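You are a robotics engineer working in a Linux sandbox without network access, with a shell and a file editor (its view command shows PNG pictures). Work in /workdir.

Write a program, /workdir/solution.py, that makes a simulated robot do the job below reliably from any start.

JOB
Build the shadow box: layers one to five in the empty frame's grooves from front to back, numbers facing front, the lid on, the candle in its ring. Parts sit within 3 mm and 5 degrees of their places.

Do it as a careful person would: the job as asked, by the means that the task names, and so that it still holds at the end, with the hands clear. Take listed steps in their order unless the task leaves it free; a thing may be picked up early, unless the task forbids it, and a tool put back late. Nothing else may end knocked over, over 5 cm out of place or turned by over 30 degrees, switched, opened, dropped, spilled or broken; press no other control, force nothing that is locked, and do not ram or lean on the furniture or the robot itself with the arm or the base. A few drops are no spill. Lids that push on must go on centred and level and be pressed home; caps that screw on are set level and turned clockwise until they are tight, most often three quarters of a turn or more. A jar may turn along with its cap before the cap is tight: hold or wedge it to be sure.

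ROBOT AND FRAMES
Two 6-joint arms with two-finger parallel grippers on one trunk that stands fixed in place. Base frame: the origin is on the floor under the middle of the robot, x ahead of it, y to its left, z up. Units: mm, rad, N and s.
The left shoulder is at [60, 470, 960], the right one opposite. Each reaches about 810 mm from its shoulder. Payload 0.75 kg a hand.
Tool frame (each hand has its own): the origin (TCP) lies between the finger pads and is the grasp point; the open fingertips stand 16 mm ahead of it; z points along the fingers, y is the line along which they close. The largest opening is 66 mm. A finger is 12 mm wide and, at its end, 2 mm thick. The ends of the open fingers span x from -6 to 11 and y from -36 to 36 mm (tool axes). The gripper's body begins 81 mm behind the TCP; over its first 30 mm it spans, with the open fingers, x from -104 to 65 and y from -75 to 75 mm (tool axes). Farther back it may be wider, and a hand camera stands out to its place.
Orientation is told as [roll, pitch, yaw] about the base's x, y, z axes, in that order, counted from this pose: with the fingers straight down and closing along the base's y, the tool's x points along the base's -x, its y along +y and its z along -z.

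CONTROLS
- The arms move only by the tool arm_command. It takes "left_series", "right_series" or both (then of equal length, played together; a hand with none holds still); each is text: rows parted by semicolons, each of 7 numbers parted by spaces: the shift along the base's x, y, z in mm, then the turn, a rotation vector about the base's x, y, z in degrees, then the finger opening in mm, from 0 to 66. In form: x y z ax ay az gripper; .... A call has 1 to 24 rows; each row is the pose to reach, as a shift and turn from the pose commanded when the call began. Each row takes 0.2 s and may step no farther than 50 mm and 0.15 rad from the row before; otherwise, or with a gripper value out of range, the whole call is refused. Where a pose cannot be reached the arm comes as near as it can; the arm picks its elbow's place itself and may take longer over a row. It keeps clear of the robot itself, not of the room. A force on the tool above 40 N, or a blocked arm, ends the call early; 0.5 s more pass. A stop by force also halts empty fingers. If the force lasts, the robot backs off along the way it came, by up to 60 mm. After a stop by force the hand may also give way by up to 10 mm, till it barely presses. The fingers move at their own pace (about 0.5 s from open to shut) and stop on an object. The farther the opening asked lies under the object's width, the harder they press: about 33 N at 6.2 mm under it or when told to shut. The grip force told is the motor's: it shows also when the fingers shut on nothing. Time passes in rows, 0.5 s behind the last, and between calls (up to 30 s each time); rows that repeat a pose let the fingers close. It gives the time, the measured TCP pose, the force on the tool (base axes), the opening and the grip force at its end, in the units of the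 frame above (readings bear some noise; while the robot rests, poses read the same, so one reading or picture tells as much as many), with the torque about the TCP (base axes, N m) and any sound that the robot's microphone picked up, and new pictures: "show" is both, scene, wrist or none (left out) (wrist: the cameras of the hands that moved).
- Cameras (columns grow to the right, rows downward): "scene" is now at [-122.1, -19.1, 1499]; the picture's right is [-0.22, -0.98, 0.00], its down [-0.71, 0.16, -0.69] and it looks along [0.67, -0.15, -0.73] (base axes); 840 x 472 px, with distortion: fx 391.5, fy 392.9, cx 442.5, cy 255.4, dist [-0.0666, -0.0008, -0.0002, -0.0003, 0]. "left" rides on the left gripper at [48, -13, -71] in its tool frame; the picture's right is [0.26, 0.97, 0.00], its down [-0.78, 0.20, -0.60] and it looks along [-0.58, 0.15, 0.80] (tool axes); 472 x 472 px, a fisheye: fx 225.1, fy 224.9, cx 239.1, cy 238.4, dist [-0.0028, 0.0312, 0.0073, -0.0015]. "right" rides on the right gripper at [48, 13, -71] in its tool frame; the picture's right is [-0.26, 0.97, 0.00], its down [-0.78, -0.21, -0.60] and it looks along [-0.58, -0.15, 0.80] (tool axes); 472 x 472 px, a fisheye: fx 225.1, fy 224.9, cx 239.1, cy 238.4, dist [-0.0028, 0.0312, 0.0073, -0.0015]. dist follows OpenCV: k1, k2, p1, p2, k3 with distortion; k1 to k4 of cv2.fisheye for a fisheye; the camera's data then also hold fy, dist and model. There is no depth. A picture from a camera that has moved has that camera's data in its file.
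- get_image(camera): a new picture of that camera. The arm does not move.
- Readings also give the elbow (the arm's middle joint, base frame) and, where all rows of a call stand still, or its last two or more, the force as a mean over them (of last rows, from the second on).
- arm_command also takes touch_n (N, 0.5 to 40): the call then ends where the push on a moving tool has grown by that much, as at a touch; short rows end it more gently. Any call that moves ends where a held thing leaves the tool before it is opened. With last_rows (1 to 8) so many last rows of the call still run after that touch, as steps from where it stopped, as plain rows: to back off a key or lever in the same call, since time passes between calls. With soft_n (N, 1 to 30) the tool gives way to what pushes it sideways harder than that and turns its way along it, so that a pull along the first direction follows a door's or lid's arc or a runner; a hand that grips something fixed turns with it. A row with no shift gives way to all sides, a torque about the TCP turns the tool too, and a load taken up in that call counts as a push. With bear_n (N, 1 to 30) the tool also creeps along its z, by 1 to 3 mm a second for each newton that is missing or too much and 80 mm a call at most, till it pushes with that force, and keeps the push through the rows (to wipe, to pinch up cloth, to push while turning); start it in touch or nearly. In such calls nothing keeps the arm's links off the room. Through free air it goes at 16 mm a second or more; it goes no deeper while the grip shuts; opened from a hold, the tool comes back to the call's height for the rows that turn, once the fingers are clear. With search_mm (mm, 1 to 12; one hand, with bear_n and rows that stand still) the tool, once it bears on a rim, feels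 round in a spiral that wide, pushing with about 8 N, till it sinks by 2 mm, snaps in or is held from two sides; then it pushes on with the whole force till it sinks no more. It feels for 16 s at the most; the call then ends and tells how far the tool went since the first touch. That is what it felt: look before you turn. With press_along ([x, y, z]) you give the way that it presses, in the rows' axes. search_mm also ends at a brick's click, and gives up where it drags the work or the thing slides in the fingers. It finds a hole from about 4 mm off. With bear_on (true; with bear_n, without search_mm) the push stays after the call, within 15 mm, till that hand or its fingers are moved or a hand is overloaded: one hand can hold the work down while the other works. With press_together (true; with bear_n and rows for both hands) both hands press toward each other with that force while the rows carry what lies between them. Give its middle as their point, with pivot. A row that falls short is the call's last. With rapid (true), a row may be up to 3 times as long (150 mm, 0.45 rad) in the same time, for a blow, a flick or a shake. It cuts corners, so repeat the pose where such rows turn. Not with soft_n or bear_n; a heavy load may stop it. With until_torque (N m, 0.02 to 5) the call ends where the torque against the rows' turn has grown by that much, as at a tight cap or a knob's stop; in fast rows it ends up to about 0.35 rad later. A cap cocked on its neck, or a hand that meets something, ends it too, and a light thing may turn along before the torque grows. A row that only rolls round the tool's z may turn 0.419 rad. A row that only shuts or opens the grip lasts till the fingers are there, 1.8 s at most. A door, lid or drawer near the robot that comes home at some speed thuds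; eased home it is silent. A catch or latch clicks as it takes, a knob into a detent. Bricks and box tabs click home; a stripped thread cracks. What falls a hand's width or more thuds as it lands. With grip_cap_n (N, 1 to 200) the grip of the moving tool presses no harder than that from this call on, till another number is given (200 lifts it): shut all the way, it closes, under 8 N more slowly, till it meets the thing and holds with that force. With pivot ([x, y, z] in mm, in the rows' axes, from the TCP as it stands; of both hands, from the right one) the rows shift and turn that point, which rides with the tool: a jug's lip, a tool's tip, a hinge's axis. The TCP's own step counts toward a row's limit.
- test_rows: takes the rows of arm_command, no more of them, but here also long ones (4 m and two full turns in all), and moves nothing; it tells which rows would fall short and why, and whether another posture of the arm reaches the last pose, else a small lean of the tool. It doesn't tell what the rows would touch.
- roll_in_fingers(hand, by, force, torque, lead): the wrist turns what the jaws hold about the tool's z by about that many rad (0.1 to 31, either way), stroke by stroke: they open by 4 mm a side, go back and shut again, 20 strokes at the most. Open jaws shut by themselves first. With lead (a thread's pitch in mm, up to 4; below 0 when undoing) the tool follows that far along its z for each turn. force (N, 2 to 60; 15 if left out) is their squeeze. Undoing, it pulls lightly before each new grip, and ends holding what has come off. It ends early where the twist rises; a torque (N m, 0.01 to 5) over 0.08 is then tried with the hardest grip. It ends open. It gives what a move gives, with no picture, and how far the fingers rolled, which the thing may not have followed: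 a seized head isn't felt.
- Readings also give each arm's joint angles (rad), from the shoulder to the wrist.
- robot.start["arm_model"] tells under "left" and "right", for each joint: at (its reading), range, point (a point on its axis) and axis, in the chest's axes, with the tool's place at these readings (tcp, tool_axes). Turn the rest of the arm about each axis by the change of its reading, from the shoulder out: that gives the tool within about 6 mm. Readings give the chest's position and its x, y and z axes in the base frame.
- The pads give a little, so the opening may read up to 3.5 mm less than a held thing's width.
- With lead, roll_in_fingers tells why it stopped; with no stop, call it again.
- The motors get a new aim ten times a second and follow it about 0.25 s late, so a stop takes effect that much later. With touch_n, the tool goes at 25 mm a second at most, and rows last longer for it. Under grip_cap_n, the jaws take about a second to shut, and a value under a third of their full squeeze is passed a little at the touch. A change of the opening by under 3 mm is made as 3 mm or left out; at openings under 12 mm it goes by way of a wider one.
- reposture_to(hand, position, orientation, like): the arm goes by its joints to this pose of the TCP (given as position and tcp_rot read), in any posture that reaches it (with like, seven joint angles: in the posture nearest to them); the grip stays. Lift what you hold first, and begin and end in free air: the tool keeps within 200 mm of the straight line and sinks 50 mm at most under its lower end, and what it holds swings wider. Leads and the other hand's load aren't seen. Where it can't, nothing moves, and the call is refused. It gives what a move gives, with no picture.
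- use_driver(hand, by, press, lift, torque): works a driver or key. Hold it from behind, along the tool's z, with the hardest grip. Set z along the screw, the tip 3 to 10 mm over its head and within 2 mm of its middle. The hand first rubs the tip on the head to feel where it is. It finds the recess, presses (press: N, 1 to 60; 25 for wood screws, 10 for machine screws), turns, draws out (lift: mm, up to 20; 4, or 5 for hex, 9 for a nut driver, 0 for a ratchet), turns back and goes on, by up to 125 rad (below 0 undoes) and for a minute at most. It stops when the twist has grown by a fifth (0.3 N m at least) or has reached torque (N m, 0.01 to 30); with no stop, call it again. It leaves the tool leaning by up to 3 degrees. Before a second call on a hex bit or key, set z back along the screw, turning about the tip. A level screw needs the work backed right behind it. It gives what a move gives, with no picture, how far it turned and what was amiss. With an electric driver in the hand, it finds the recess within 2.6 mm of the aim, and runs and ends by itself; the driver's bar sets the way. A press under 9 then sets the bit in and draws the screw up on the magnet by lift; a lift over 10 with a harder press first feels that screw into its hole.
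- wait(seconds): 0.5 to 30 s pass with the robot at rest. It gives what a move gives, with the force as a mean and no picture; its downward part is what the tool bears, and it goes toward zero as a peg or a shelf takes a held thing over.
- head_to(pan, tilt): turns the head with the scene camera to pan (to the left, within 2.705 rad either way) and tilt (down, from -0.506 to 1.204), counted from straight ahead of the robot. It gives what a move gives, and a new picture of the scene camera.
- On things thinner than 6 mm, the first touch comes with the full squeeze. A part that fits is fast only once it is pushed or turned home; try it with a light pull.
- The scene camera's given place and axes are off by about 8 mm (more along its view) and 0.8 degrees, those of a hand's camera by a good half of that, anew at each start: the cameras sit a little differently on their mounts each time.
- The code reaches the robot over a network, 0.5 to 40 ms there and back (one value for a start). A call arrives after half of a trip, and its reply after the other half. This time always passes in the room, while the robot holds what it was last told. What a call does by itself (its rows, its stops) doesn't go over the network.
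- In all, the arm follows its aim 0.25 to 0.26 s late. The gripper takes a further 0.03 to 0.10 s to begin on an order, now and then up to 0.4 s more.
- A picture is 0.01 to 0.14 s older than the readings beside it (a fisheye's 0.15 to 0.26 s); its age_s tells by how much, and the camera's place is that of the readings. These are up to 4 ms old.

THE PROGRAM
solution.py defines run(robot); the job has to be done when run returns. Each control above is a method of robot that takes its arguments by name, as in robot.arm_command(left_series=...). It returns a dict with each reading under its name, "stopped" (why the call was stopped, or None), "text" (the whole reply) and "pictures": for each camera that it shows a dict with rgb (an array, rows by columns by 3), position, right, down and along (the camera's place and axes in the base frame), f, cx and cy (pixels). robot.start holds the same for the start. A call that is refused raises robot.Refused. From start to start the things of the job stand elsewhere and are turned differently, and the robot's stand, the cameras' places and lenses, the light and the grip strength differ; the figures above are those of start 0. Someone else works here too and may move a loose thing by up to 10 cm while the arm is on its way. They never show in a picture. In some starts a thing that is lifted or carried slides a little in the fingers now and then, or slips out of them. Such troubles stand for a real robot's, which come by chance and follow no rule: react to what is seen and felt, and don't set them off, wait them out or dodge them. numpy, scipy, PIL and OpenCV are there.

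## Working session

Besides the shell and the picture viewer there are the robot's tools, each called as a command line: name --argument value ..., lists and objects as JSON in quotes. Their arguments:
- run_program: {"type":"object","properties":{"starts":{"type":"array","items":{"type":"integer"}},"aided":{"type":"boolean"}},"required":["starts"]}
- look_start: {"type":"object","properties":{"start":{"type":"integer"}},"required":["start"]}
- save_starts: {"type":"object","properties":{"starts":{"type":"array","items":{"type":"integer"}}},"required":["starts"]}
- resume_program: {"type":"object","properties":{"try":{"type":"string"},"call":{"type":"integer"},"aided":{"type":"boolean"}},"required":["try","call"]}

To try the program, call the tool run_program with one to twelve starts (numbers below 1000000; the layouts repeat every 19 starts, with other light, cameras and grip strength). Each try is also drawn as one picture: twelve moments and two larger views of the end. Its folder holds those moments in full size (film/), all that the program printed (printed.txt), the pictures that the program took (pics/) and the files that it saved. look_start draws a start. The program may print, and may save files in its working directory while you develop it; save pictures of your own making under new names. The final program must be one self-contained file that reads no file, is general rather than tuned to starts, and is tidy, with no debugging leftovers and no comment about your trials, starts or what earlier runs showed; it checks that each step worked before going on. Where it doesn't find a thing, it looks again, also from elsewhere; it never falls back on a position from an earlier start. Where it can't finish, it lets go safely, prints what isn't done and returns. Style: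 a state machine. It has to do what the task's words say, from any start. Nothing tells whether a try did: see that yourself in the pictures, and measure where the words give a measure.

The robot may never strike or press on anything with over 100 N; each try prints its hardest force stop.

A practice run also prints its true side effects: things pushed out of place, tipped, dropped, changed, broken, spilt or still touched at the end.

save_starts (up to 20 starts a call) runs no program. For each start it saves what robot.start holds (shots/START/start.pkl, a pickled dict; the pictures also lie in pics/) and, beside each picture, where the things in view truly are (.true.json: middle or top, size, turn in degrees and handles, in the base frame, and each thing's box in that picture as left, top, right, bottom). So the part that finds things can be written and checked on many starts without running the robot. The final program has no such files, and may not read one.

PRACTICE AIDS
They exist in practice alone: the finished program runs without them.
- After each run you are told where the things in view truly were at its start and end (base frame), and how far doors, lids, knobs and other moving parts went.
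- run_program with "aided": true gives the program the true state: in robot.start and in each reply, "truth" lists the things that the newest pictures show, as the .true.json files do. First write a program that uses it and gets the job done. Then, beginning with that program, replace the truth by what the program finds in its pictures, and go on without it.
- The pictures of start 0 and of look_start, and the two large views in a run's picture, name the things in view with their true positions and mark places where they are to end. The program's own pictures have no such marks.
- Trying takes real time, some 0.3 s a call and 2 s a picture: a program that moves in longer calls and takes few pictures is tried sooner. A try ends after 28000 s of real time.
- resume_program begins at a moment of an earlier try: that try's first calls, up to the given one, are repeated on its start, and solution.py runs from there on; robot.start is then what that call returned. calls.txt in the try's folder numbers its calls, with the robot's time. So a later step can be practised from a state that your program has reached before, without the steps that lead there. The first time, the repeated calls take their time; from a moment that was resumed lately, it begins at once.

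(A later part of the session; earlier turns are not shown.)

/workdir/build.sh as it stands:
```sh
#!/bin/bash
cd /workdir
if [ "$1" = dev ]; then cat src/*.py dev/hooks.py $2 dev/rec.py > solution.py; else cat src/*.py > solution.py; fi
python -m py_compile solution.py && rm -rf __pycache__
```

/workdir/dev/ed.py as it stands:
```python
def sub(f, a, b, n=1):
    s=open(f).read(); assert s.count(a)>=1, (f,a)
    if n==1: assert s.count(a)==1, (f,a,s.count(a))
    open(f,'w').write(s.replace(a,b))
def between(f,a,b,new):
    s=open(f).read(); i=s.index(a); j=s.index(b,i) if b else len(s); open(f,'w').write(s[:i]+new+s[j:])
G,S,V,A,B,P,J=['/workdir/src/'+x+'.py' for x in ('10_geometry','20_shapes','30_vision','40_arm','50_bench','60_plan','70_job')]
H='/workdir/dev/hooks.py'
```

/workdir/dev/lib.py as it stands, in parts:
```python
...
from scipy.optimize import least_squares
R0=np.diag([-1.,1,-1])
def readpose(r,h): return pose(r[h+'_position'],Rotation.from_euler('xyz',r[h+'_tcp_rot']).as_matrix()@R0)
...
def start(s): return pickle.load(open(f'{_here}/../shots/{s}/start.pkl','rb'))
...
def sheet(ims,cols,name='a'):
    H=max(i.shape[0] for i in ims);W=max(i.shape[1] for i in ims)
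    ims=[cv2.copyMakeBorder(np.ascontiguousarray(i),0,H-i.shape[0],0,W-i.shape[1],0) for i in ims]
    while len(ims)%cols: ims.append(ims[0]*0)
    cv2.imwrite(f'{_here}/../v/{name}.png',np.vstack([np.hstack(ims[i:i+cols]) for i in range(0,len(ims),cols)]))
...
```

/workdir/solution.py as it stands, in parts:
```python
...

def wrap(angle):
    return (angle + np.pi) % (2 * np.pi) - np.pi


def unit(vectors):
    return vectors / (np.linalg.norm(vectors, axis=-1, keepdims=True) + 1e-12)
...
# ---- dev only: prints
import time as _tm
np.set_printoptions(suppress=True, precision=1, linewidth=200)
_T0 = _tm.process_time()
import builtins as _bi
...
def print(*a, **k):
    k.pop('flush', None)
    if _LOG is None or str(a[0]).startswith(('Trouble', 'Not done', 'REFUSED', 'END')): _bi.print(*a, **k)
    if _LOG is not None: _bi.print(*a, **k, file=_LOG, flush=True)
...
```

```bash
cd /workdir && ./build.sh && cp -r src src_027 && wc -l solution.py && awk 'length>120' solution.py | wc -l && grep -n -i -E "open\(|pickle|truth|trial|debug|start [0-9]|runs/" solution.py; python - <<'E'
import ast,re
s=open('/workdir/solution.py').read(); t=ast.parse(s); names=set()
for n in ast.walk(t):
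    if isinstance(n,(ast.FunctionDef,ast.ClassDef)): names.add(n.name)
    if isinstance(n,ast.Name) and isinstance(n.ctx,ast.Store): names.add(n.id)
    if isinstance(n,ast.Attribute) and isinstance(n.ctx,ast.Store): names.add(n.attr)
    if isinstance(n,ast.alias): names.add(n.asname or n.name)
print('used once:',[n for n in names if len(re.findall(r'\b'+n+r'\b',s))<2])
for f in ast.walk(t):
    if isinstance(f,ast.FunctionDef):
        st={n.id for n in ast.walk(f) if isinstance(n,ast.Name) and isinstance(n.ctx,ast.Store)}|{a.arg for a in f.args.args}; ld={n.id for n in ast.walk(f) if isinstance(n,ast.Name) and isinstance(n.ctx,ast.Load)}
        if st-ld-{'_','self'}: print(f.name,st-ld)
print([m.start() for m in re.finditer(r'[^\n]\n\n# -----',s)], len(re.findall(r'\n\n\n\n',s)))
E
```

```text
1732 solution.py
0
835:                trial = extra.copy()
836:                trial[joint] = side * np.clip(wanted - side * (there[joint] - here[joint]), 0, wanted)
837:                if room(swung(trial)) >= needed:
838:                    extra = trial
used once: ['wrap']
[6487, 11271] 0
```

```bash
cd /workdir/dev && python - <<'E'
from ed import *
sub(G,'''def wrap(angle):
    return (angle + np.pi) % (2 * np.pi) - np.pi


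''','')
sub(A,'trial','wider',0)
for f in (S,V):
    s=open(f).read(); open(f,'w').write('\n'+s)
sub(H,"import time as _tm\n","import time as _tm\nwrap = lambda a: (a + np.pi) % (2 * np.pi) - np.pi\n")
sub('/workdir/dev/lib.py',"R0=np.diag","wrap=lambda a:(a+np.pi)%(2*np.pi)-np.pi\nR0=np.diag")
E
cd .. && ./build.sh && rm -rf src_027 && cp -r src src_027 && md5sum solution.py && cd dev && OMP_NUM_THREADS=1 python dry.py 3 | cut -c1-60
```

```text
cfdca3924ff94f3de9c5bd3a7896f08e  solution.py
3 yaw 133 ok 17s rows 2405 1:r-30/9(1s) [az7 el25 d234] 2:r-
```

run_program --starts '[399,400,401,402,403,404,405,406,407,408]'

```text
start 399: the program ran to its end; ended at 827 s after 324 calls; force stops 0; side effects: none; picture: runs/027_start399/film.png
truly, at the start (base frame, mm): empty shadow frame middle [440.0, -121.0, 802.0], turned -64.0 degrees; green scene layer middle [451.0, 65.0, 813.0], turned -90.0 degrees; red scene layer middle [511.0, 65.0, 813.0], turned -90.0 degrees; teal scene layer middle [391.0, 65.0, 813.0], turned -90.0 degrees; purple scene layer middle [481.0, 65.0, 813.0], turned -90.0 degrees; blue scene layer middle [415.0, 65.0, 813.0], turned -90.0 degrees; shadow frame lid middle [408.0, -297.0, 775.0], turned -90.0 degrees; battery candle middle [522.0, -295.0, 793.0], turned -176.0 degrees; glued sample scene middle [488.0, -472.0, 825.0], turned -90.0 degrees; slotted layer holder middle [448.0, 65.0, 760.0], turned -90.0 degrees; rubber stamp middle [640.0, -340.0, 753.0], turned -84.0 degrees; teal project mat middle [448.0, -160.0, 744.0], turned -90.0 degrees; envelope middle [660.0, -490.0, 741.0], turned -88.0 degrees; card scrap middle [630.0, 100.0, 741.0], turned -170.0 degrees; rubber stamp middle [700.0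, -270.0, 753.0], turned -90.0 degrees; card blank middle [660.0, 260.0, 741.0], turned -91.0 degrees
truly, at the end (base frame, mm): empty shadow frame middle [439.0, -122.0, 802.0], turned -64.0 degrees; green scene layer middle [400.0, -140.0, 817.0], turned -64.0 degrees; red scene layer middle [409.0, -136.0, 817.0], turned -64.0 degrees; teal scene layer middle [418.0, -131.0, 817.0], turned -64.0 degrees; purple scene layer middle [427.0, -128.0, 817.0], turned -64.0 degrees; shadow frame lid middle [417.0, -133.0, 874.0], turned 116.0 degrees; battery candle middle [470.0, -107.0, 805.0], turned -26.0 degrees; glued sample scene middle [488.0, -472.0, 825.0], turned -90.0 degrees
truly, parts that move: dies drawer slides from 0 (shut) to 304 (open) mm: 0 at the start, 0 to 0 on the way, 0 at the end

start 400: the program ran to its end; ended at 826 s after 318 calls; force stops 0; side effects: none; picture: runs/027_start400/film.png
truly, at the start (base frame, mm): empty shadow frame middle [290.0, -68.0, 802.0], turned -90.0 degrees; green scene layer middle [300.0, 117.0, 813.0], turned -90.0 degrees; red scene layer middle [360.0, 118.0, 813.0], turned -90.0 degrees; teal scene layer middle [240.0, 117.0, 813.0], turned -90.0 degrees; purple scene layer middle [330.0, 117.0, 813.0], turned -90.0 degrees; blue scene layer middle [264.0, 117.0, 813.0], turned -90.0 degrees; shadow frame lid middle [258.0, -245.0, 775.0], turned -90.0 degrees; battery candle middle [344.0, -248.0, 793.0], turned -52.0 degrees; slotted layer holder middle [297.0, 117.0, 760.0], turned -90.0 degrees; glued sample scene middle [340.0, -420.0, 825.0], turned -90.0 degrees; rubber stamp middle [490.0, -290.0, 753.0], turned -84.0 degrees; teal project mat middle [298.0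, -108.0, 744.0], turned -90.0 degrees; rubber stamp middle [550.0, -220.0, 753.0], turned -90.0 degrees; card scrap middle [480.0, 150.0, 741.0], turned -170.0 degrees; card blank middle [520.0, -50.0, 741.0], turned -86.0 degrees; envelope middle [510.0, -440.0, 741.0], turned -88.0 degrees
truly, at the end (base frame, mm): empty shadow frame middle [290.0, -68.0, 802.0], turned -90.0 degrees; green scene layer middle [247.0, -69.0, 817.0], turned -90.0 degrees; red scene layer middle [257.0, -68.0, 817.0], turned -90.0 degrees; teal scene layer middle [267.0, -67.0, 817.0], turned -90.0 degrees; shadow frame lid middle [265.0, -67.0, 874.0], turned 90.0 degrees; battery candle middle [324.0, -67.0, 805.0], turned -145.0 degrees; glued sample scene middle [340.0, -420.0, 825.0], turned -90.0 degrees; card blank middle [510.0, 470.0, 741.0], turned -88.0 degrees; envelope middle [510.0, -440.0, 741.0], turned -88.0 degrees; card scrap middle [520.0, 640.0, 741.0], turned -80.0 degrees; rubber stamp middle [490.0, -290.0, 753.0], turned -84.0 degrees; powdered card middle [520.0, -620.0, 741.0], turned -92.0 degrees; card blank middle [510.0, 310.0, 741.0], turned -91.0 degrees; card scrap middle [520.0, 730.0, 741.0], turned -110.0 degrees

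start 401: the program ran to its end; ended at 811 s after 333 calls; force stops 0; side effects: none; picture: runs/027_start401/film.png
truly, at the start (base frame, mm): empty shadow frame middle [296.0, 96.0, 802.0], turned -173.0 degrees; green scene layer middle [301.0, 243.0, 813.0], turned -91.0 degrees; red scene layer middle [361.0, 242.0, 813.0], turned -91.0 degrees; teal scene layer middle [241.0, 244.0, 813.0], turned -91.0 degrees; purple scene layer middle [331.0, 243.0, 813.0], turned -91.0 degrees; blue scene layer middle [266.0, 243.0, 813.0], turned -91.0 degrees; shadow frame lid middle [255.0, -119.0, 775.0], turned -91.0 degrees; battery candle middle [342.0, -112.0, 793.0], turned -163.0 degrees; teal project mat middle [296.0, 18.0, 744.0], turned -91.0 degrees; slotted layer holder middle [298.0, 243.0, 760.0], turned -91.0 degrees; rubber stamp middle [490.0, -140.0, 753.0], turned -84.0 degrees; glued sample scene middle [333.0, -294.0, 825.0], turned -91.0 degrees; card scrap middle [480.0, 300.0, 741.0], turned -170.0 degrees; card blank middle [520.0, 100.0, 741.0], turned -86.0 degrees; rubber stamp middle [550.0, -70.0, 753.0], turned -90.0 degrees; ink cube middle [590.0, 320.0, 755.0], turned -100.0 degrees
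truly, at the end (base frame, mm): empty shadow frame middle [296.0, 95.0, 802.0], turned -173.0 degrees; shadow frame lid middle [294.0, 119.0, 874.0], turned 7.0 degrees; battery candle middle [300.0, 62.0, 805.0], turned 131.0 degrees; glued sample scene middle [333.0, -294.0, 825.0], turned -91.0 degrees; slotted layer holder middle [298.0, 243.0, 760.0], turned -91.0 degrees; card blank middle [510.0, 460.0, 741.0], turned -91.0 degrees; card blank middle [510.0, 620.0, 741.0], turned -88.0 degrees; powdered card middle [520.0, -470.0, 741.0], turned -92.0 degrees; card scrap middle [480.0, 300.0, 741.0], turned -170.0 degrees; card base middle [520.0, -640.0, 741.0], turned -87.0 degrees; ink cube middle [590.0, 320.0, 755.0], turned -100.0 degrees

start 402: the program ran to its end; ended at 862 s after 331 calls; force stops 0; side effects: none; picture: runs/027_start402/film.png
truly, at the start (base frame, mm): empty shadow frame middle [318.0, -117.0, 802.0], turned 133.0 degrees; green scene layer middle [351.0, 63.0, 813.0], turned -89.0 degrees; red scene layer middle [411.0, 63.0, 813.0], turned -89.0 degrees; teal scene layer middle [291.0, 62.0, 813.0], turned -89.0 degrees; purple scene layer middle [381.0, 63.0, 813.0], turned -89.0 degrees; blue scene layer middle [316.0, 62.0, 813.0], turned -89.0 degrees; shadow frame lid middle [312.0, -300.0, 775.0], turned -89.0 degrees; battery candle middle [405.0, -298.0, 793.0], turned -179.0 degrees; slotted layer holder middle [348.0, 63.0, 760.0], turned -89.0 degrees; teal project mat middle [351.0, -162.0, 744.0], turned -89.0 degrees; glued sample scene middle [395.0, -474.0, 825.0], turned -89.0 degrees; rubber stamp middle [540.0, -340.0, 753.0], turned -84.0 degrees; card scrap middle [530.0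, 100.0, 741.0], turned -170.0 degrees; rubber stamp middle [600.0, -270.0, 753.0], turned -90.0 degrees; card blank middle [570.0, -100.0, 741.0], turned -86.0 degrees; card blank middle [560.0, 260.0, 741.0], turned -91.0 degrees
truly, at the end (base frame, mm): empty shadow frame middle [318.0, -117.0, 802.0], turned 133.0 degrees; shadow frame lid middle [337.0, -100.0, 874.0], turned -47.0 degrees; battery candle middle [293.0, -140.0, 805.0], turned -39.0 degrees; glued sample scene middle [395.0, -474.0, 825.0], turned -89.0 degrees; envelope middle [560.0, -490.0, 741.0], turned -88.0 degrees; rubber stamp middle [540.0, -340.0, 753.0], turned -84.0 degrees; card blank middle [560.0, 420.0, 741.0], turned -88.0 degrees; card scrap middle [570.0, 590.0, 741.0], turned -80.0 degrees

start 403: the program ran to its end; ended at 928 s after 349 calls; force stops 0; side effects: none; picture: runs/027_start403/film.png
truly, at the start (base frame, mm): empty shadow frame middle [369.0, 41.0, 802.0], turned 99.0 degrees; green scene layer middle [401.0, 212.0, 813.0], turned -91.0 degrees; red scene layer middle [461.0, 211.0, 813.0], turned -91.0 degrees; teal scene layer middle [341.0, 212.0, 813.0], turned -91.0 degrees; purple scene layer middle [431.0, 211.0, 813.0], turned -91.0 degrees; blue scene layer middle [366.0, 212.0, 813.0], turned -91.0 degrees; shadow frame lid middle [354.0, -150.0, 775.0], turned -91.0 degrees; battery candle middle [455.0, -134.0, 793.0], turned 179.0 degrees; teal project mat middle [396.0, -13.0, 744.0], turned -91.0 degrees; slotted layer holder middle [398.0, 212.0, 760.0], turned -91.0 degrees; glued sample scene middle [433.0, -326.0, 825.0], turned -91.0 degrees; card scrap middle [580.0, 250.0, 741.0], turned -170.0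 degrees
truly, at the end (base frame, mm): empty shadow frame middle [369.0, 41.0, 802.0], turned 99.0 degrees; shadow frame lid middle [394.0, 46.0, 874.0], turned -81.0 degrees; battery candle middle [335.0, 35.0, 805.0], turned -172.0 degrees; glued sample scene middle [433.0, -326.0, 825.0], turned -91.0 degrees; slotted layer holder middle [398.0, 212.0, 760.0], turned -91.0 degrees
Trouble with layer 1: the holder is not where it was

start 404: the program ran to its end; ended at 835 s after 328 calls; force stops 0; side effects: none; picture: runs/027_start404/film.png
truly, at the start (base frame, mm): empty shadow frame middle [342.0, 28.0, 802.0], turned 164.0 degrees; green scene layer middle [351.0, 215.0, 813.0], turned -90.0 degrees; red scene layer middle [411.0, 215.0, 813.0], turned -90.0 degrees; teal scene layer middle [291.0, 215.0, 813.0], turned -90.0 degrees; purple scene layer middle [381.0, 215.0, 813.0], turned -90.0 degrees; blue scene layer middle [315.0, 215.0, 813.0], turned -90.0 degrees; shadow frame lid middle [308.0, -147.0, 775.0], turned -90.0 degrees; battery candle middle [421.0, -131.0, 793.0], turned 1.0 degrees; teal project mat middle [348.0, -10.0, 744.0], turned -90.0 degrees; glued sample scene middle [388.0, -322.0, 825.0], turned -90.0 degrees; rubber stamp middle [540.0, -190.0, 753.0], turned -84.0 degrees; slotted layer holder middle [348.0, 215.0, 760.0], turned -90.0 degrees; rubber stamp middle [600.0, -120.0, 753.0], turned -90.0 degrees; card blank middle [570.0, 50.0, 741.0], turned -86.0 degrees; card scrap middle [530.0, 250.0, 741.0], turned -170.0 degrees; envelope middle [560.0, -340.0, 741.0], turned -88.0 degrees
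truly, at the end (base frame, mm): empty shadow frame middle [342.0, 28.0, 802.0], turned 164.0 degrees; shadow frame lid middle [349.0, 52.0, 874.0], turned -15.0 degrees; battery candle middle [333.0, -5.0, 805.0], turned 113.0 degrees; glued sample scene middle [388.0, -322.0, 825.0], turned -90.0 degrees; slotted layer holder middle [348.0, 215.0, 760.0], turned -90.0 degrees; card blank middle [560.0, 570.0, 741.0], turned -88.0 degrees; card blank middle [560.0, 410.0, 741.0], turned -91.0 degrees; powdered card middle [570.0, -520.0, 741.0], turned -92.0 degrees; envelope middle [560.0, -340.0, 741.0], turned -88.0 degrees

start 405: the program ran to its end; ended at 861 s after 334 calls; force stops 0; side effects: none; picture: runs/027_start405/film.png
truly, at the start (base frame, mm): empty shadow frame middle [336.0, -134.0, 802.0], turned -89.0 degrees; green scene layer middle [344.0, 51.0, 813.0], turned -89.0 degrees; red scene layer middle [404.0, 52.0, 813.0], turned -89.0 degrees; teal scene layer middle [283.0, 50.0, 813.0], turned -89.0 degrees; purple scene layer middle [373.0, 52.0, 813.0], turned -89.0 degrees; blue scene layer middle [308.0, 51.0, 813.0], turned -89.0 degrees; shadow frame lid middle [307.0, -311.0, 775.0], turned -89.0 degrees; battery candle middle [406.0, -293.0, 793.0], turned -179.0 degrees; slotted layer holder middle [341.0, 51.0, 760.0], turned -89.0 degrees; glued sample scene middle [390.0, -485.0, 825.0], turned -89.0 degrees; teal project mat middle [344.0, -174.0, 744.0], turned -89.0 degrees; card scrap middle [530.0, 100.0, 741.0], turned -170.0 degrees; rubber stamp middle [540.0, -340.0, 753.0], turned -84.0 degrees; card blank middle [570.0, -100.0, 741.0], turned -86.0 degrees; rubber stamp middle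 [600.0, -270.0, 753.0], turned -90.0 degrees; ink cube middle [640.0, 120.0, 755.0], turned -100.0 degrees
truly, at the end (base frame, mm): empty shadow frame middle [337.0, -134.0, 802.0], turned -89.0 degrees; green scene layer middle [294.0, -136.0, 817.0], turned -89.0 degrees; red scene layer middle [303.0, -134.0, 817.0], turned -89.0 degrees; teal scene layer middle [313.0, -134.0, 817.0], turned -89.0 degrees; shadow frame lid middle [312.0, -134.0, 874.0], turned -88.0 degrees; battery candle middle [371.0, -133.0, 805.0], turned 56.0 degrees; glued sample scene middle [390.0, -485.0, 825.0], turned -89.0 degrees; card blank middle [560.0, 420.0, 741.0], turned -88.0 degrees; envelope middle [560.0, -490.0, 741.0], turned -88.0 degrees; rubber stamp middle [540.0, -340.0, 753.0], turned -84.0 degrees; card scrap middle [570.0, 590.0, 741.0], turned -80.0 degrees

start 406: the program ran to its end; ended at 775 s after 248 calls; force stops 0; side effects: none; picture: runs/027_start406/film.png
truly, at the start (base frame, mm): empty shadow frame middle [388.0, -111.0, 802.0], turned -90.0 degrees; green scene layer middle [398.0, 74.0, 813.0], turned -90.0 degrees; red scene layer middle [458.0, 75.0, 813.0], turned -90.0 degrees; teal scene layer middle [338.0, 74.0, 813.0], turned -90.0 degrees; purple scene layer middle [428.0, 75.0, 813.0], turned -90.0 degrees; blue scene layer middle [363.0, 74.0, 813.0], turned -90.0 degrees; shadow frame lid middle [356.0, -288.0, 775.0], turned -90.0 degrees; battery candle middle [456.0, -270.0, 793.0], turned -180.0 degrees; teal project mat middle [396.0, -151.0, 744.0], turned -90.0 degrees; glued sample scene middle [437.0, -462.0, 825.0], turned -90.0 degrees; slotted layer holder middle [395.0, 74.0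, 760.0], turned -90.0 degrees; rubber stamp middle [590.0, -340.0, 753.0], turned -84.0 degrees; rubber stamp middle [650.0, -270.0, 753.0], turned -90.0 degrees; card blank middle [620.0, -100.0, 741.0], turned -86.0 degrees; card scrap middle [580.0, 100.0, 741.0], turned -170.0 degrees
truly, at the end (base frame, mm): empty shadow frame middle [389.0, -108.0, 802.0], turned -88.0 degrees; green scene layer middle [345.0, -111.0, 817.0], turned -88.0 degrees; red scene layer middle [459.0, 74.0, 813.0], turned -90.0 degrees; teal scene layer middle [340.0, 74.0, 813.0], turned -90.0 degrees; purple scene layer middle [429.0, 74.0, 813.0], turned -90.0 degrees; blue scene layer middle [363.0, 74.0, 813.0], turned -90.0 degrees; shadow frame lid middle [356.0, -288.0, 775.0], turned -90.0 degrees; battery candle middle [456.0, -270.0, 793.0], turned -180.0 degrees; glued sample scene middle [437.0, -462.0, 825.0], turned -90.0 degrees
truly, parts that move: dies drawer slides from 0 (shut) to 304 (open) mm: 0 at the start, 0 to 0 on the way, 0 at the end
Trouble with layer 1: it cannot be lined up
Trouble with layer 1: the left arm stopped: stopped in row 20 (left hand): the held thing left the tool; the commanded pose is now the measured one
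Trouble with layer 1: it does not stand in the holder
Trouble with layer 1: it does not stand in the holder
Trouble with layer 1: it does not stand in the holder
Trouble with layer 1: it does not stand in the holder
Trouble with layer 1: it does not stand in the holder
Trouble with layer 1: it does not stand in the holder
Trouble with layer 1: it does not stand in the holder
Not done: layer 1, layer 2, layer 3, layer 4, layer 5, the lid, the candle

start 407: the program ran to its end; ended at 926 s after 346 calls; force stops 0; side effects: none; picture: runs/027_start407/film.png
truly, at the start (base frame, mm): empty shadow frame middle [293.0, 65.0, 802.0], turned -89.0 degrees; green scene layer middle [302.0, 250.0, 813.0], turned -89.0 degrees; red scene layer middle [362.0, 251.0, 813.0], turned -89.0 degrees; teal scene layer middle [241.0, 250.0, 813.0], turned -89.0 degrees; purple scene layer middle [331.0, 251.0, 813.0], turned -89.0 degrees; blue scene layer middle [266.0, 250.0, 813.0], turned -89.0 degrees; shadow frame lid middle [262.0, -112.0, 775.0], turned -89.0 degrees; battery candle middle [362.0, -94.0, 793.0], turned -179.0 degrees; teal project mat middle [301.0, 25.0, 744.0], turned -89.0 degrees; card blank middle [510.0, 410.0, 741.0], turned -91.0 degrees; card blank middle [520.0, 50.0, 741.0], turned -86.0 degrees; glued sample scene middle [344.0, -286.0, 825.0], turned -89.0 degrees; rubber stamp middle [490.0, -190.0, 753.0], turned -84.0 degrees; rubber stamp middle [550.0, -120.0, 753.0], turned -90.0 degrees; card scrap middle [480.0, 250.0, 741.0], turned -170.0 degrees; slotted layer holder middle [299.0, 250.0, 760.0], turned -89.0 degrees
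truly, at the end (base frame, mm): empty shadow frame middle [293.0, 65.0, 802.0], turned -90.0 degrees; green scene layer middle [249.0, 65.0, 817.0], turned -90.0 degrees; red scene layer middle [259.0, 65.0, 817.0], turned -89.0 degrees; teal scene layer middle [269.0, 65.0, 817.0], turned -90.0 degrees; shadow frame lid middle [268.0, 64.0, 874.0], turned -90.0 degrees; battery candle middle [326.0, 65.0, 805.0], turned 59.0 degrees; glued sample scene middle [344.0, -286.0, 825.0], turned -89.0 degrees; powdered card middle [520.0, -520.0, 741.0], turned -92.0 degrees; slotted layer holder middle [298.0, 250.0, 760.0], turned -90.0 degrees; card blank middle [510.0, 570.0, 741.0], turned -88.0 degrees; envelope middle [510.0, -340.0, 741.0], turned -88.0 degrees; card blank middle [510.0, 410.0, 741.0], turned -91.0 degrees; card base middle [520.0, -690.0, 741.0], turned -87.0 degrees

start 408: the program ran to its end; ended at 841 s after 326 calls; force stops 0; side effects: none; picture: runs/027_start408/film.png
truly, at the start (base frame, mm): empty shadow frame middle [292.0, 136.0, 802.0], turned -90.0 degrees; green scene layer middle [301.0, 322.0, 813.0], turned -90.0 degrees; red scene layer middle [361.0, 322.0, 813.0], turned -90.0 degrees; teal scene layer middle [241.0, 321.0, 813.0], turned -90.0 degrees; purple scene layer middle [331.0, 322.0, 813.0], turned -90.0 degrees; blue scene layer middle [265.0, 321.0, 813.0], turned -90.0 degrees; shadow frame lid middle [261.0, -41.0, 775.0], turned -90.0 degrees; battery candle middle [361.0, -23.0, 793.0], turned -180.0 degrees; teal project mat middle [300.0, 97.0, 744.0], turned -90.0 degrees; glued sample scene middle [343.0, -215.0, 825.0], turned -90.0 degrees; slotted layer holder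 middle [298.0, 322.0, 760.0], turned -90.0 degrees; rubber stamp middle [490.0, -140.0, 753.0], turned -84.0 degrees; card scrap middle [480.0, 300.0, 741.0], turned -170.0 degrees; card blank middle [520.0, 100.0, 741.0], turned -86.0 degrees; card blank middle [510.0, 460.0, 741.0], turned -91.0 degrees; rubber stamp middle [550.0, -70.0, 753.0], turned -90.0 degrees
truly, at the end (base frame, mm): empty shadow frame middle [292.0, 136.0, 802.0], turned -90.0 degrees; green scene layer middle [248.0, 136.0, 817.0], turned -89.0 degrees; red scene layer middle [259.0, 136.0, 817.0], turned -90.0 degrees; teal scene layer middle [269.0, 136.0, 817.0], turned -90.0 degrees; shadow frame lid middle [267.0, 136.0, 874.0], turned -90.0 degrees; battery candle middle [326.0, 136.0, 805.0], turned 54.0 degrees; slotted layer holder middle [298.0, 322.0, 760.0], turned -90.0 degrees; glued sample scene middle [343.0, -215.0, 825.0], turned -90.0 degrees; card blank middle [510.0, 460.0, 741.0], turned -91.0 degrees; powdered card middle [520.0, -470.0, 741.0], turned -92.0 degrees; card blank middle [510.0, 620.0, 741.0], turned -88.0 degrees; card scrap middle [480.0, 300.0, 741.0], turned -170.0 degrees; card base middle [520.0, -640.0, 741.0], turned -87.0 degrees; envelope middle [510.0, -290.0, 741.0], turned -88.0 degrees
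```

```bash
cd /workdir; ls runs/027_start406/pics | grep png | head -60 | tr '\n' ' '; sed -n 1,135p runs/027_start406/calls.txt | awk '{printf "%s:%s ", $1, substr($4,1,1)}'
```

```text
000_left.png 000_right.png 000_scene.png 003_left.png 005_right.png 006_scene.png 012_left.png 018_left.png 021_left.png 024_left.png 035_right.png 036_left.png 038_right.png 044_left.png 045_right.png 057_left.png 058_right.png 068_left.png 069_right.png 086_left.png 087_right.png 093_left.png 094_right.png 097_left.png 098_right.png 110_scene.png 111_scene.png 118_right.png 119_left.png 120_right.png 124_left.png 125_right.png 127_left.png 128_right.png 134_left.png 135_right.png 143_left.png 144_right.png 150_left.png 151_right.png 158_left.png 159_right.png 166_left.png 167_right.png 172_left.png 173_right.png 179_left.png 180_right.png 188_left.png 189_right.png 194_left.png 195_right.png 201_left.png 202_right.png 209_left.png 210_right.png 215_left.png 216_right.png 228_scene.png 229_scene.png 1:a 2:g 3:a 4:g 5:h 6:a 7:a 8:a 9:g 10:a 11:a 12:a 13:g 14:a 15:g 16:a 17:g 18:a 19:a 20:a 21:a 22:a 23:a 24:g 25:g 26:g 27:a 28:a 29:a 30:g 31:g 32:a 33:a 34:a 35:a 36:a 37:a 38:a 39:g 40:g 41:a 42:a 43:a 44:a 45:a 46:a 47:g 48:g 49:a 50:a 51:a 52:a 53:a 54:a 55:a 56:a 57:a 58:a 59:a 60:a 61:g 62:g 63:a 64:a 65:a 66:a 67:g 68:g 69:a 70:g 71:g 72:a 73:a 74:a 75:a 76:a 77:a 78:a 79:a 80:a 81:h 82:h 83:a 84:a 85:a 86:a 87:a 88:g 89:g 90:g 91:a 92:a 93:g 94:g 95:a 96:g 97:g 98:a 99:a 100:a 101:a 102:a 103:g 104:g 105:a 106:a 107:a 108:a 109:a 110:a 111:g 112:g 113:a 114:a 115:a 116:a 117:g 118:g 119:a 120:a 121:a 122:a 123:a 124:g 125:g 126:a 127:a 128:a 129:a 130:a 131:a 132:g 133:g 134:a 135:a 
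```

View /workdir/runs/027_start406/film.png

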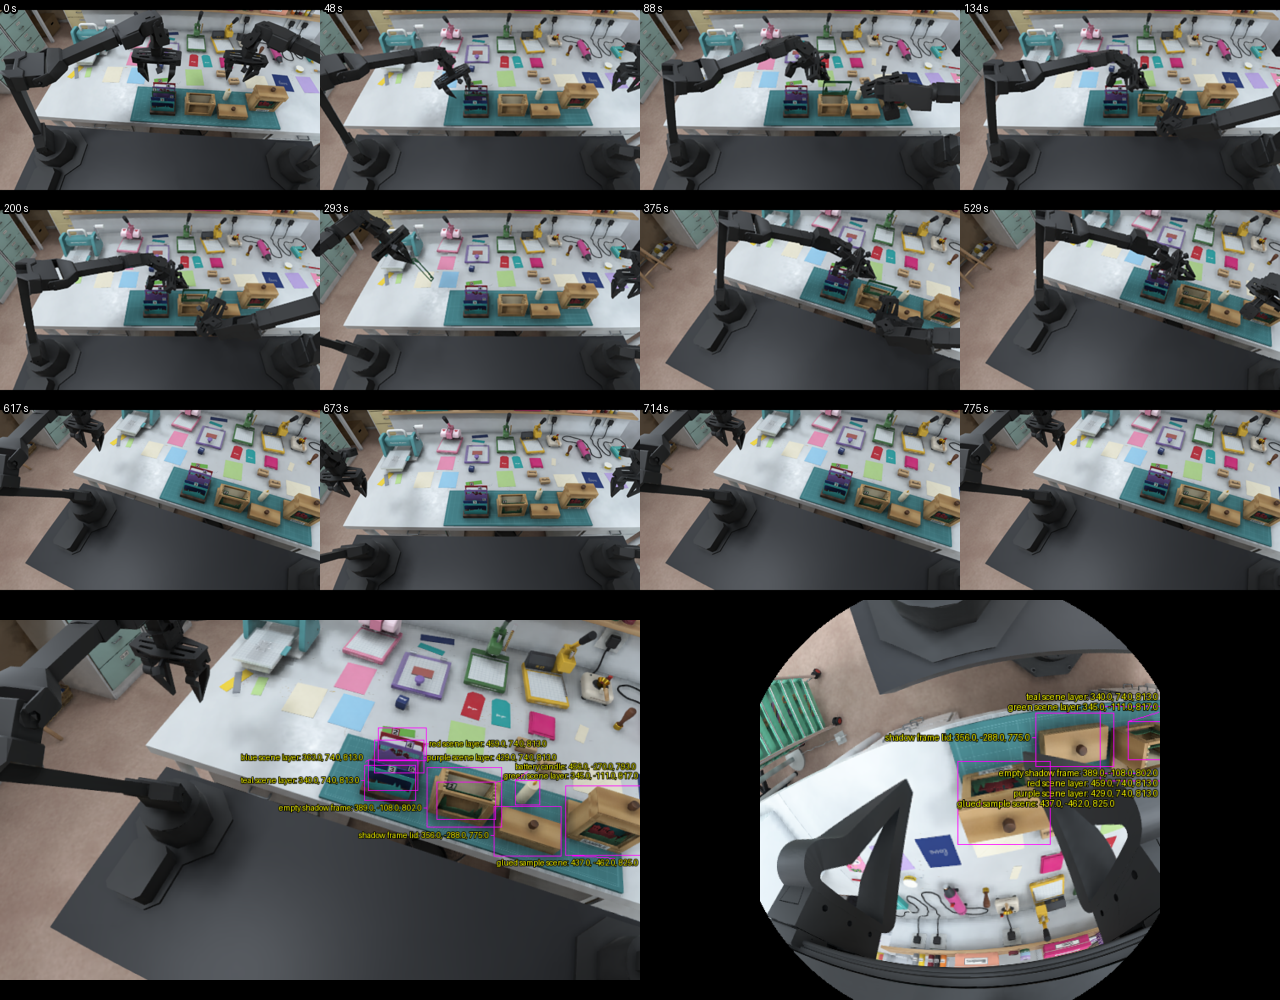

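```bash
cd /workdir/dev && python - <<'E'
from lib import *
ims=[]
for n in (38,45,58,69,87,94,98,125,135,167,195,216):
    im=cv2.imread('../runs/027_start406/pics/%03d_right.png'%n)[20:400,46:426].copy(); im=cv2.resize(im,(320,320)); cv2.putText(im,str(n),(5,20),0,.6,(0,255,255)); ims.append(im)
sheet(ims,4)
E
cd .. && cp solution.py /workdir/final_027.py && ./build.sh dev
```

```text
(no output)
```

View /workdir/v/a.png

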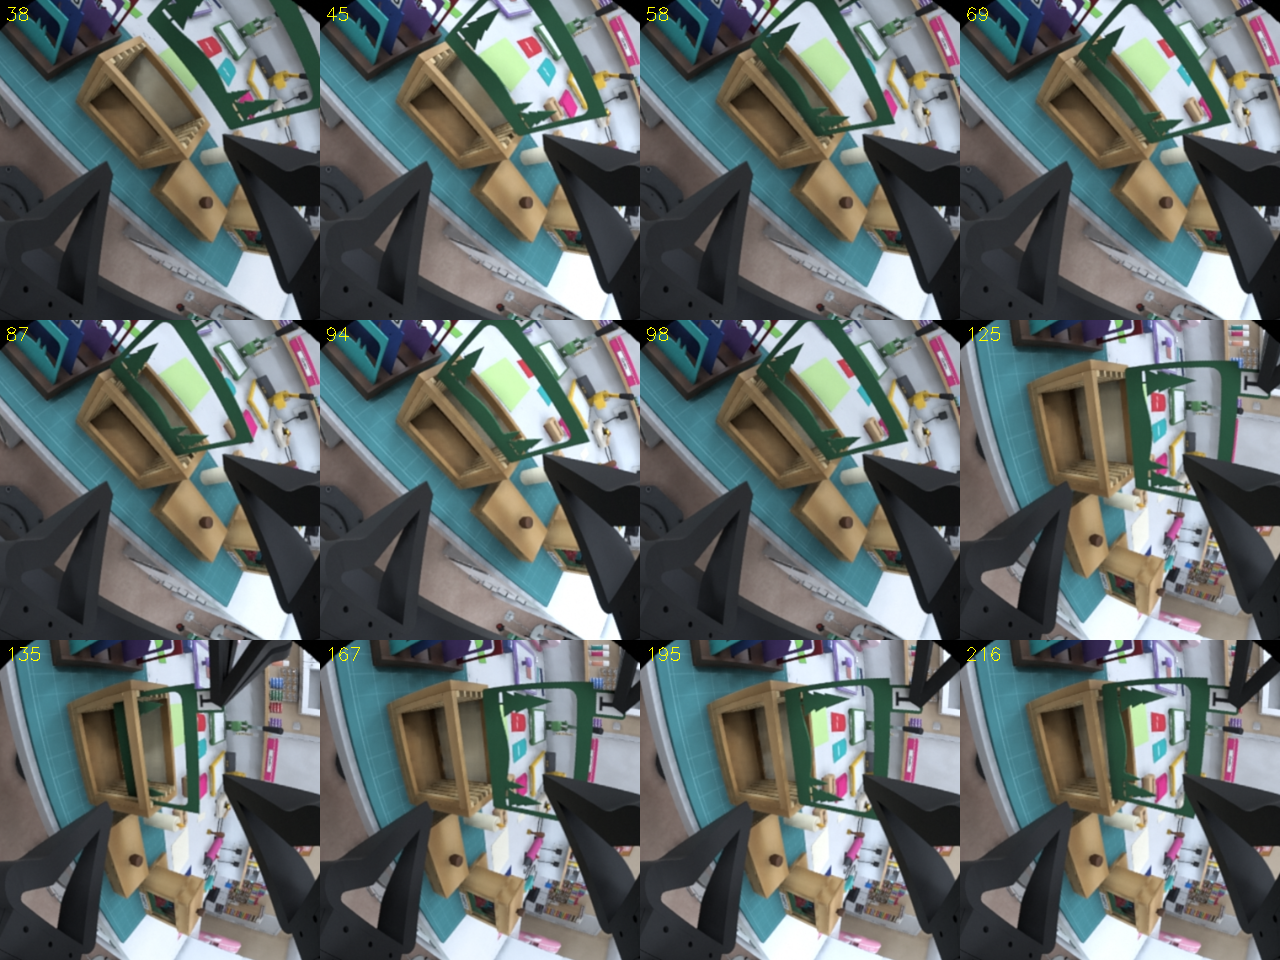

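run_program --starts '[406,403]'

```text
start 406: the program ran to its end; ended at 1002 s after 362 calls; force stops 0; side effects: none; picture: runs/028_start406/film.png
truly, at the start (base frame, mm): empty shadow frame middle [388.0, -111.0, 802.0], turned -90.0 degrees; green scene layer middle [398.0, 74.0, 813.0], turned -90.0 degrees; red scene layer middle [458.0, 75.0, 813.0], turned -90.0 degrees; teal scene layer middle [338.0, 74.0, 813.0], turned -90.0 degrees; purple scene layer middle [428.0, 75.0, 813.0], turned -90.0 degrees; blue scene layer middle [363.0, 74.0, 813.0], turned -90.0 degrees; shadow frame lid middle [356.0, -288.0, 775.0], turned -90.0 degrees; battery candle middle [456.0, -270.0, 793.0], turned -180.0 degrees; teal project mat middle [396.0, -151.0, 744.0], turned -90.0 degrees; glued sample scene middle [437.0, -462.0, 825.0], turned -90.0 degrees; slotted layer holder middle [395.0, 74.0, 760.0], turned -90.0 degrees; rubber stamp middle [590.0, -340.0, 753.0], turned -84.0 degrees; rubber stamp middle [650.0, -270.0, 753.0], turned -90.0 degrees; card blank middle [620.0, -100.0, 741.0], turned -86.0 degrees; card scrap middle [580.0, 100.0, 741.0], turned -170.0 degrees
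truly, at the end (base frame, mm): empty shadow frame middle [389.0, -111.0, 802.0], turned -90.0 degrees; green scene layer middle [345.0, -111.0, 817.0], turned -89.0 degrees; red scene layer middle [355.0, -111.0, 817.0], turned -90.0 degrees; teal scene layer middle [365.0, -110.0, 817.0], turned -90.0 degrees; shadow frame lid middle [365.0, -111.0, 874.0], turned 90.0 degrees; battery candle middle [423.0, -111.0, 805.0], turned -155.0 degrees; glued sample scene middle [437.0, -462.0, 825.0], turned -90.0 degrees
truly, parts that move: dies drawer slides from 0 (shut) to 304 (open) mm: 0 at the start, 0 to 0 on the way, 0 at the end
Trouble with the lid: the right arm stopped: stopped in row 7 (right hand): the held thing left the tool; the commanded pose is now the measured one
END 363 calls

start 403: the program ran to its end; ended at 960 s after 345 calls; force stops 0; side effects: none; picture: runs/028_start403/film.png
truly, at the start (base frame, mm): empty shadow frame middle [369.0, 41.0, 802.0], turned 99.0 degrees; green scene layer middle [401.0, 212.0, 813.0], turned -91.0 degrees; red scene layer middle [461.0, 211.0, 813.0], turned -91.0 degrees; teal scene layer middle [341.0, 212.0, 813.0], turned -91.0 degrees; purple scene layer middle [431.0, 211.0, 813.0], turned -91.0 degrees; blue scene layer middle [366.0, 212.0, 813.0], turned -91.0 degrees; shadow frame lid middle [354.0, -150.0, 775.0], turned -91.0 degrees; battery candle middle [455.0, -134.0, 793.0], turned 179.0 degrees; teal project mat middle [396.0, -13.0, 744.0], turned -91.0 degrees; slotted layer holder middle [398.0, 212.0, 760.0], turned -91.0 degrees; glued sample scene middle [433.0, -326.0, 825.0], turned -91.0 degrees; card scrap middle [580.0, 250.0, 741.0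], turned -170.0 degrees
truly, at the end (base frame, mm): empty shadow frame middle [369.0, 41.0, 802.0], turned 99.0 degrees; shadow frame lid middle [394.0, 45.0, 874.0], turned -81.0 degrees; battery candle middle [335.0, 34.0, 805.0], turned -172.0 degrees; glued sample scene middle [433.0, -326.0, 825.0], turned -91.0 degrees; slotted layer holder middle [397.0, 212.0, 760.0], turned -90.0 degrees
Trouble with layer 1: the holder is not where it was
END 346 calls
```

```bash
cd /workdir && wc -l src/*.py
```

```text
  161 src/10_geometry.py
   96 src/20_shapes.py
  403 src/30_vision.py
  213 src/40_arm.py
  184 src/50_bench.py
  258 src/60_plan.py
  415 src/70_job.py
 1730 total
```

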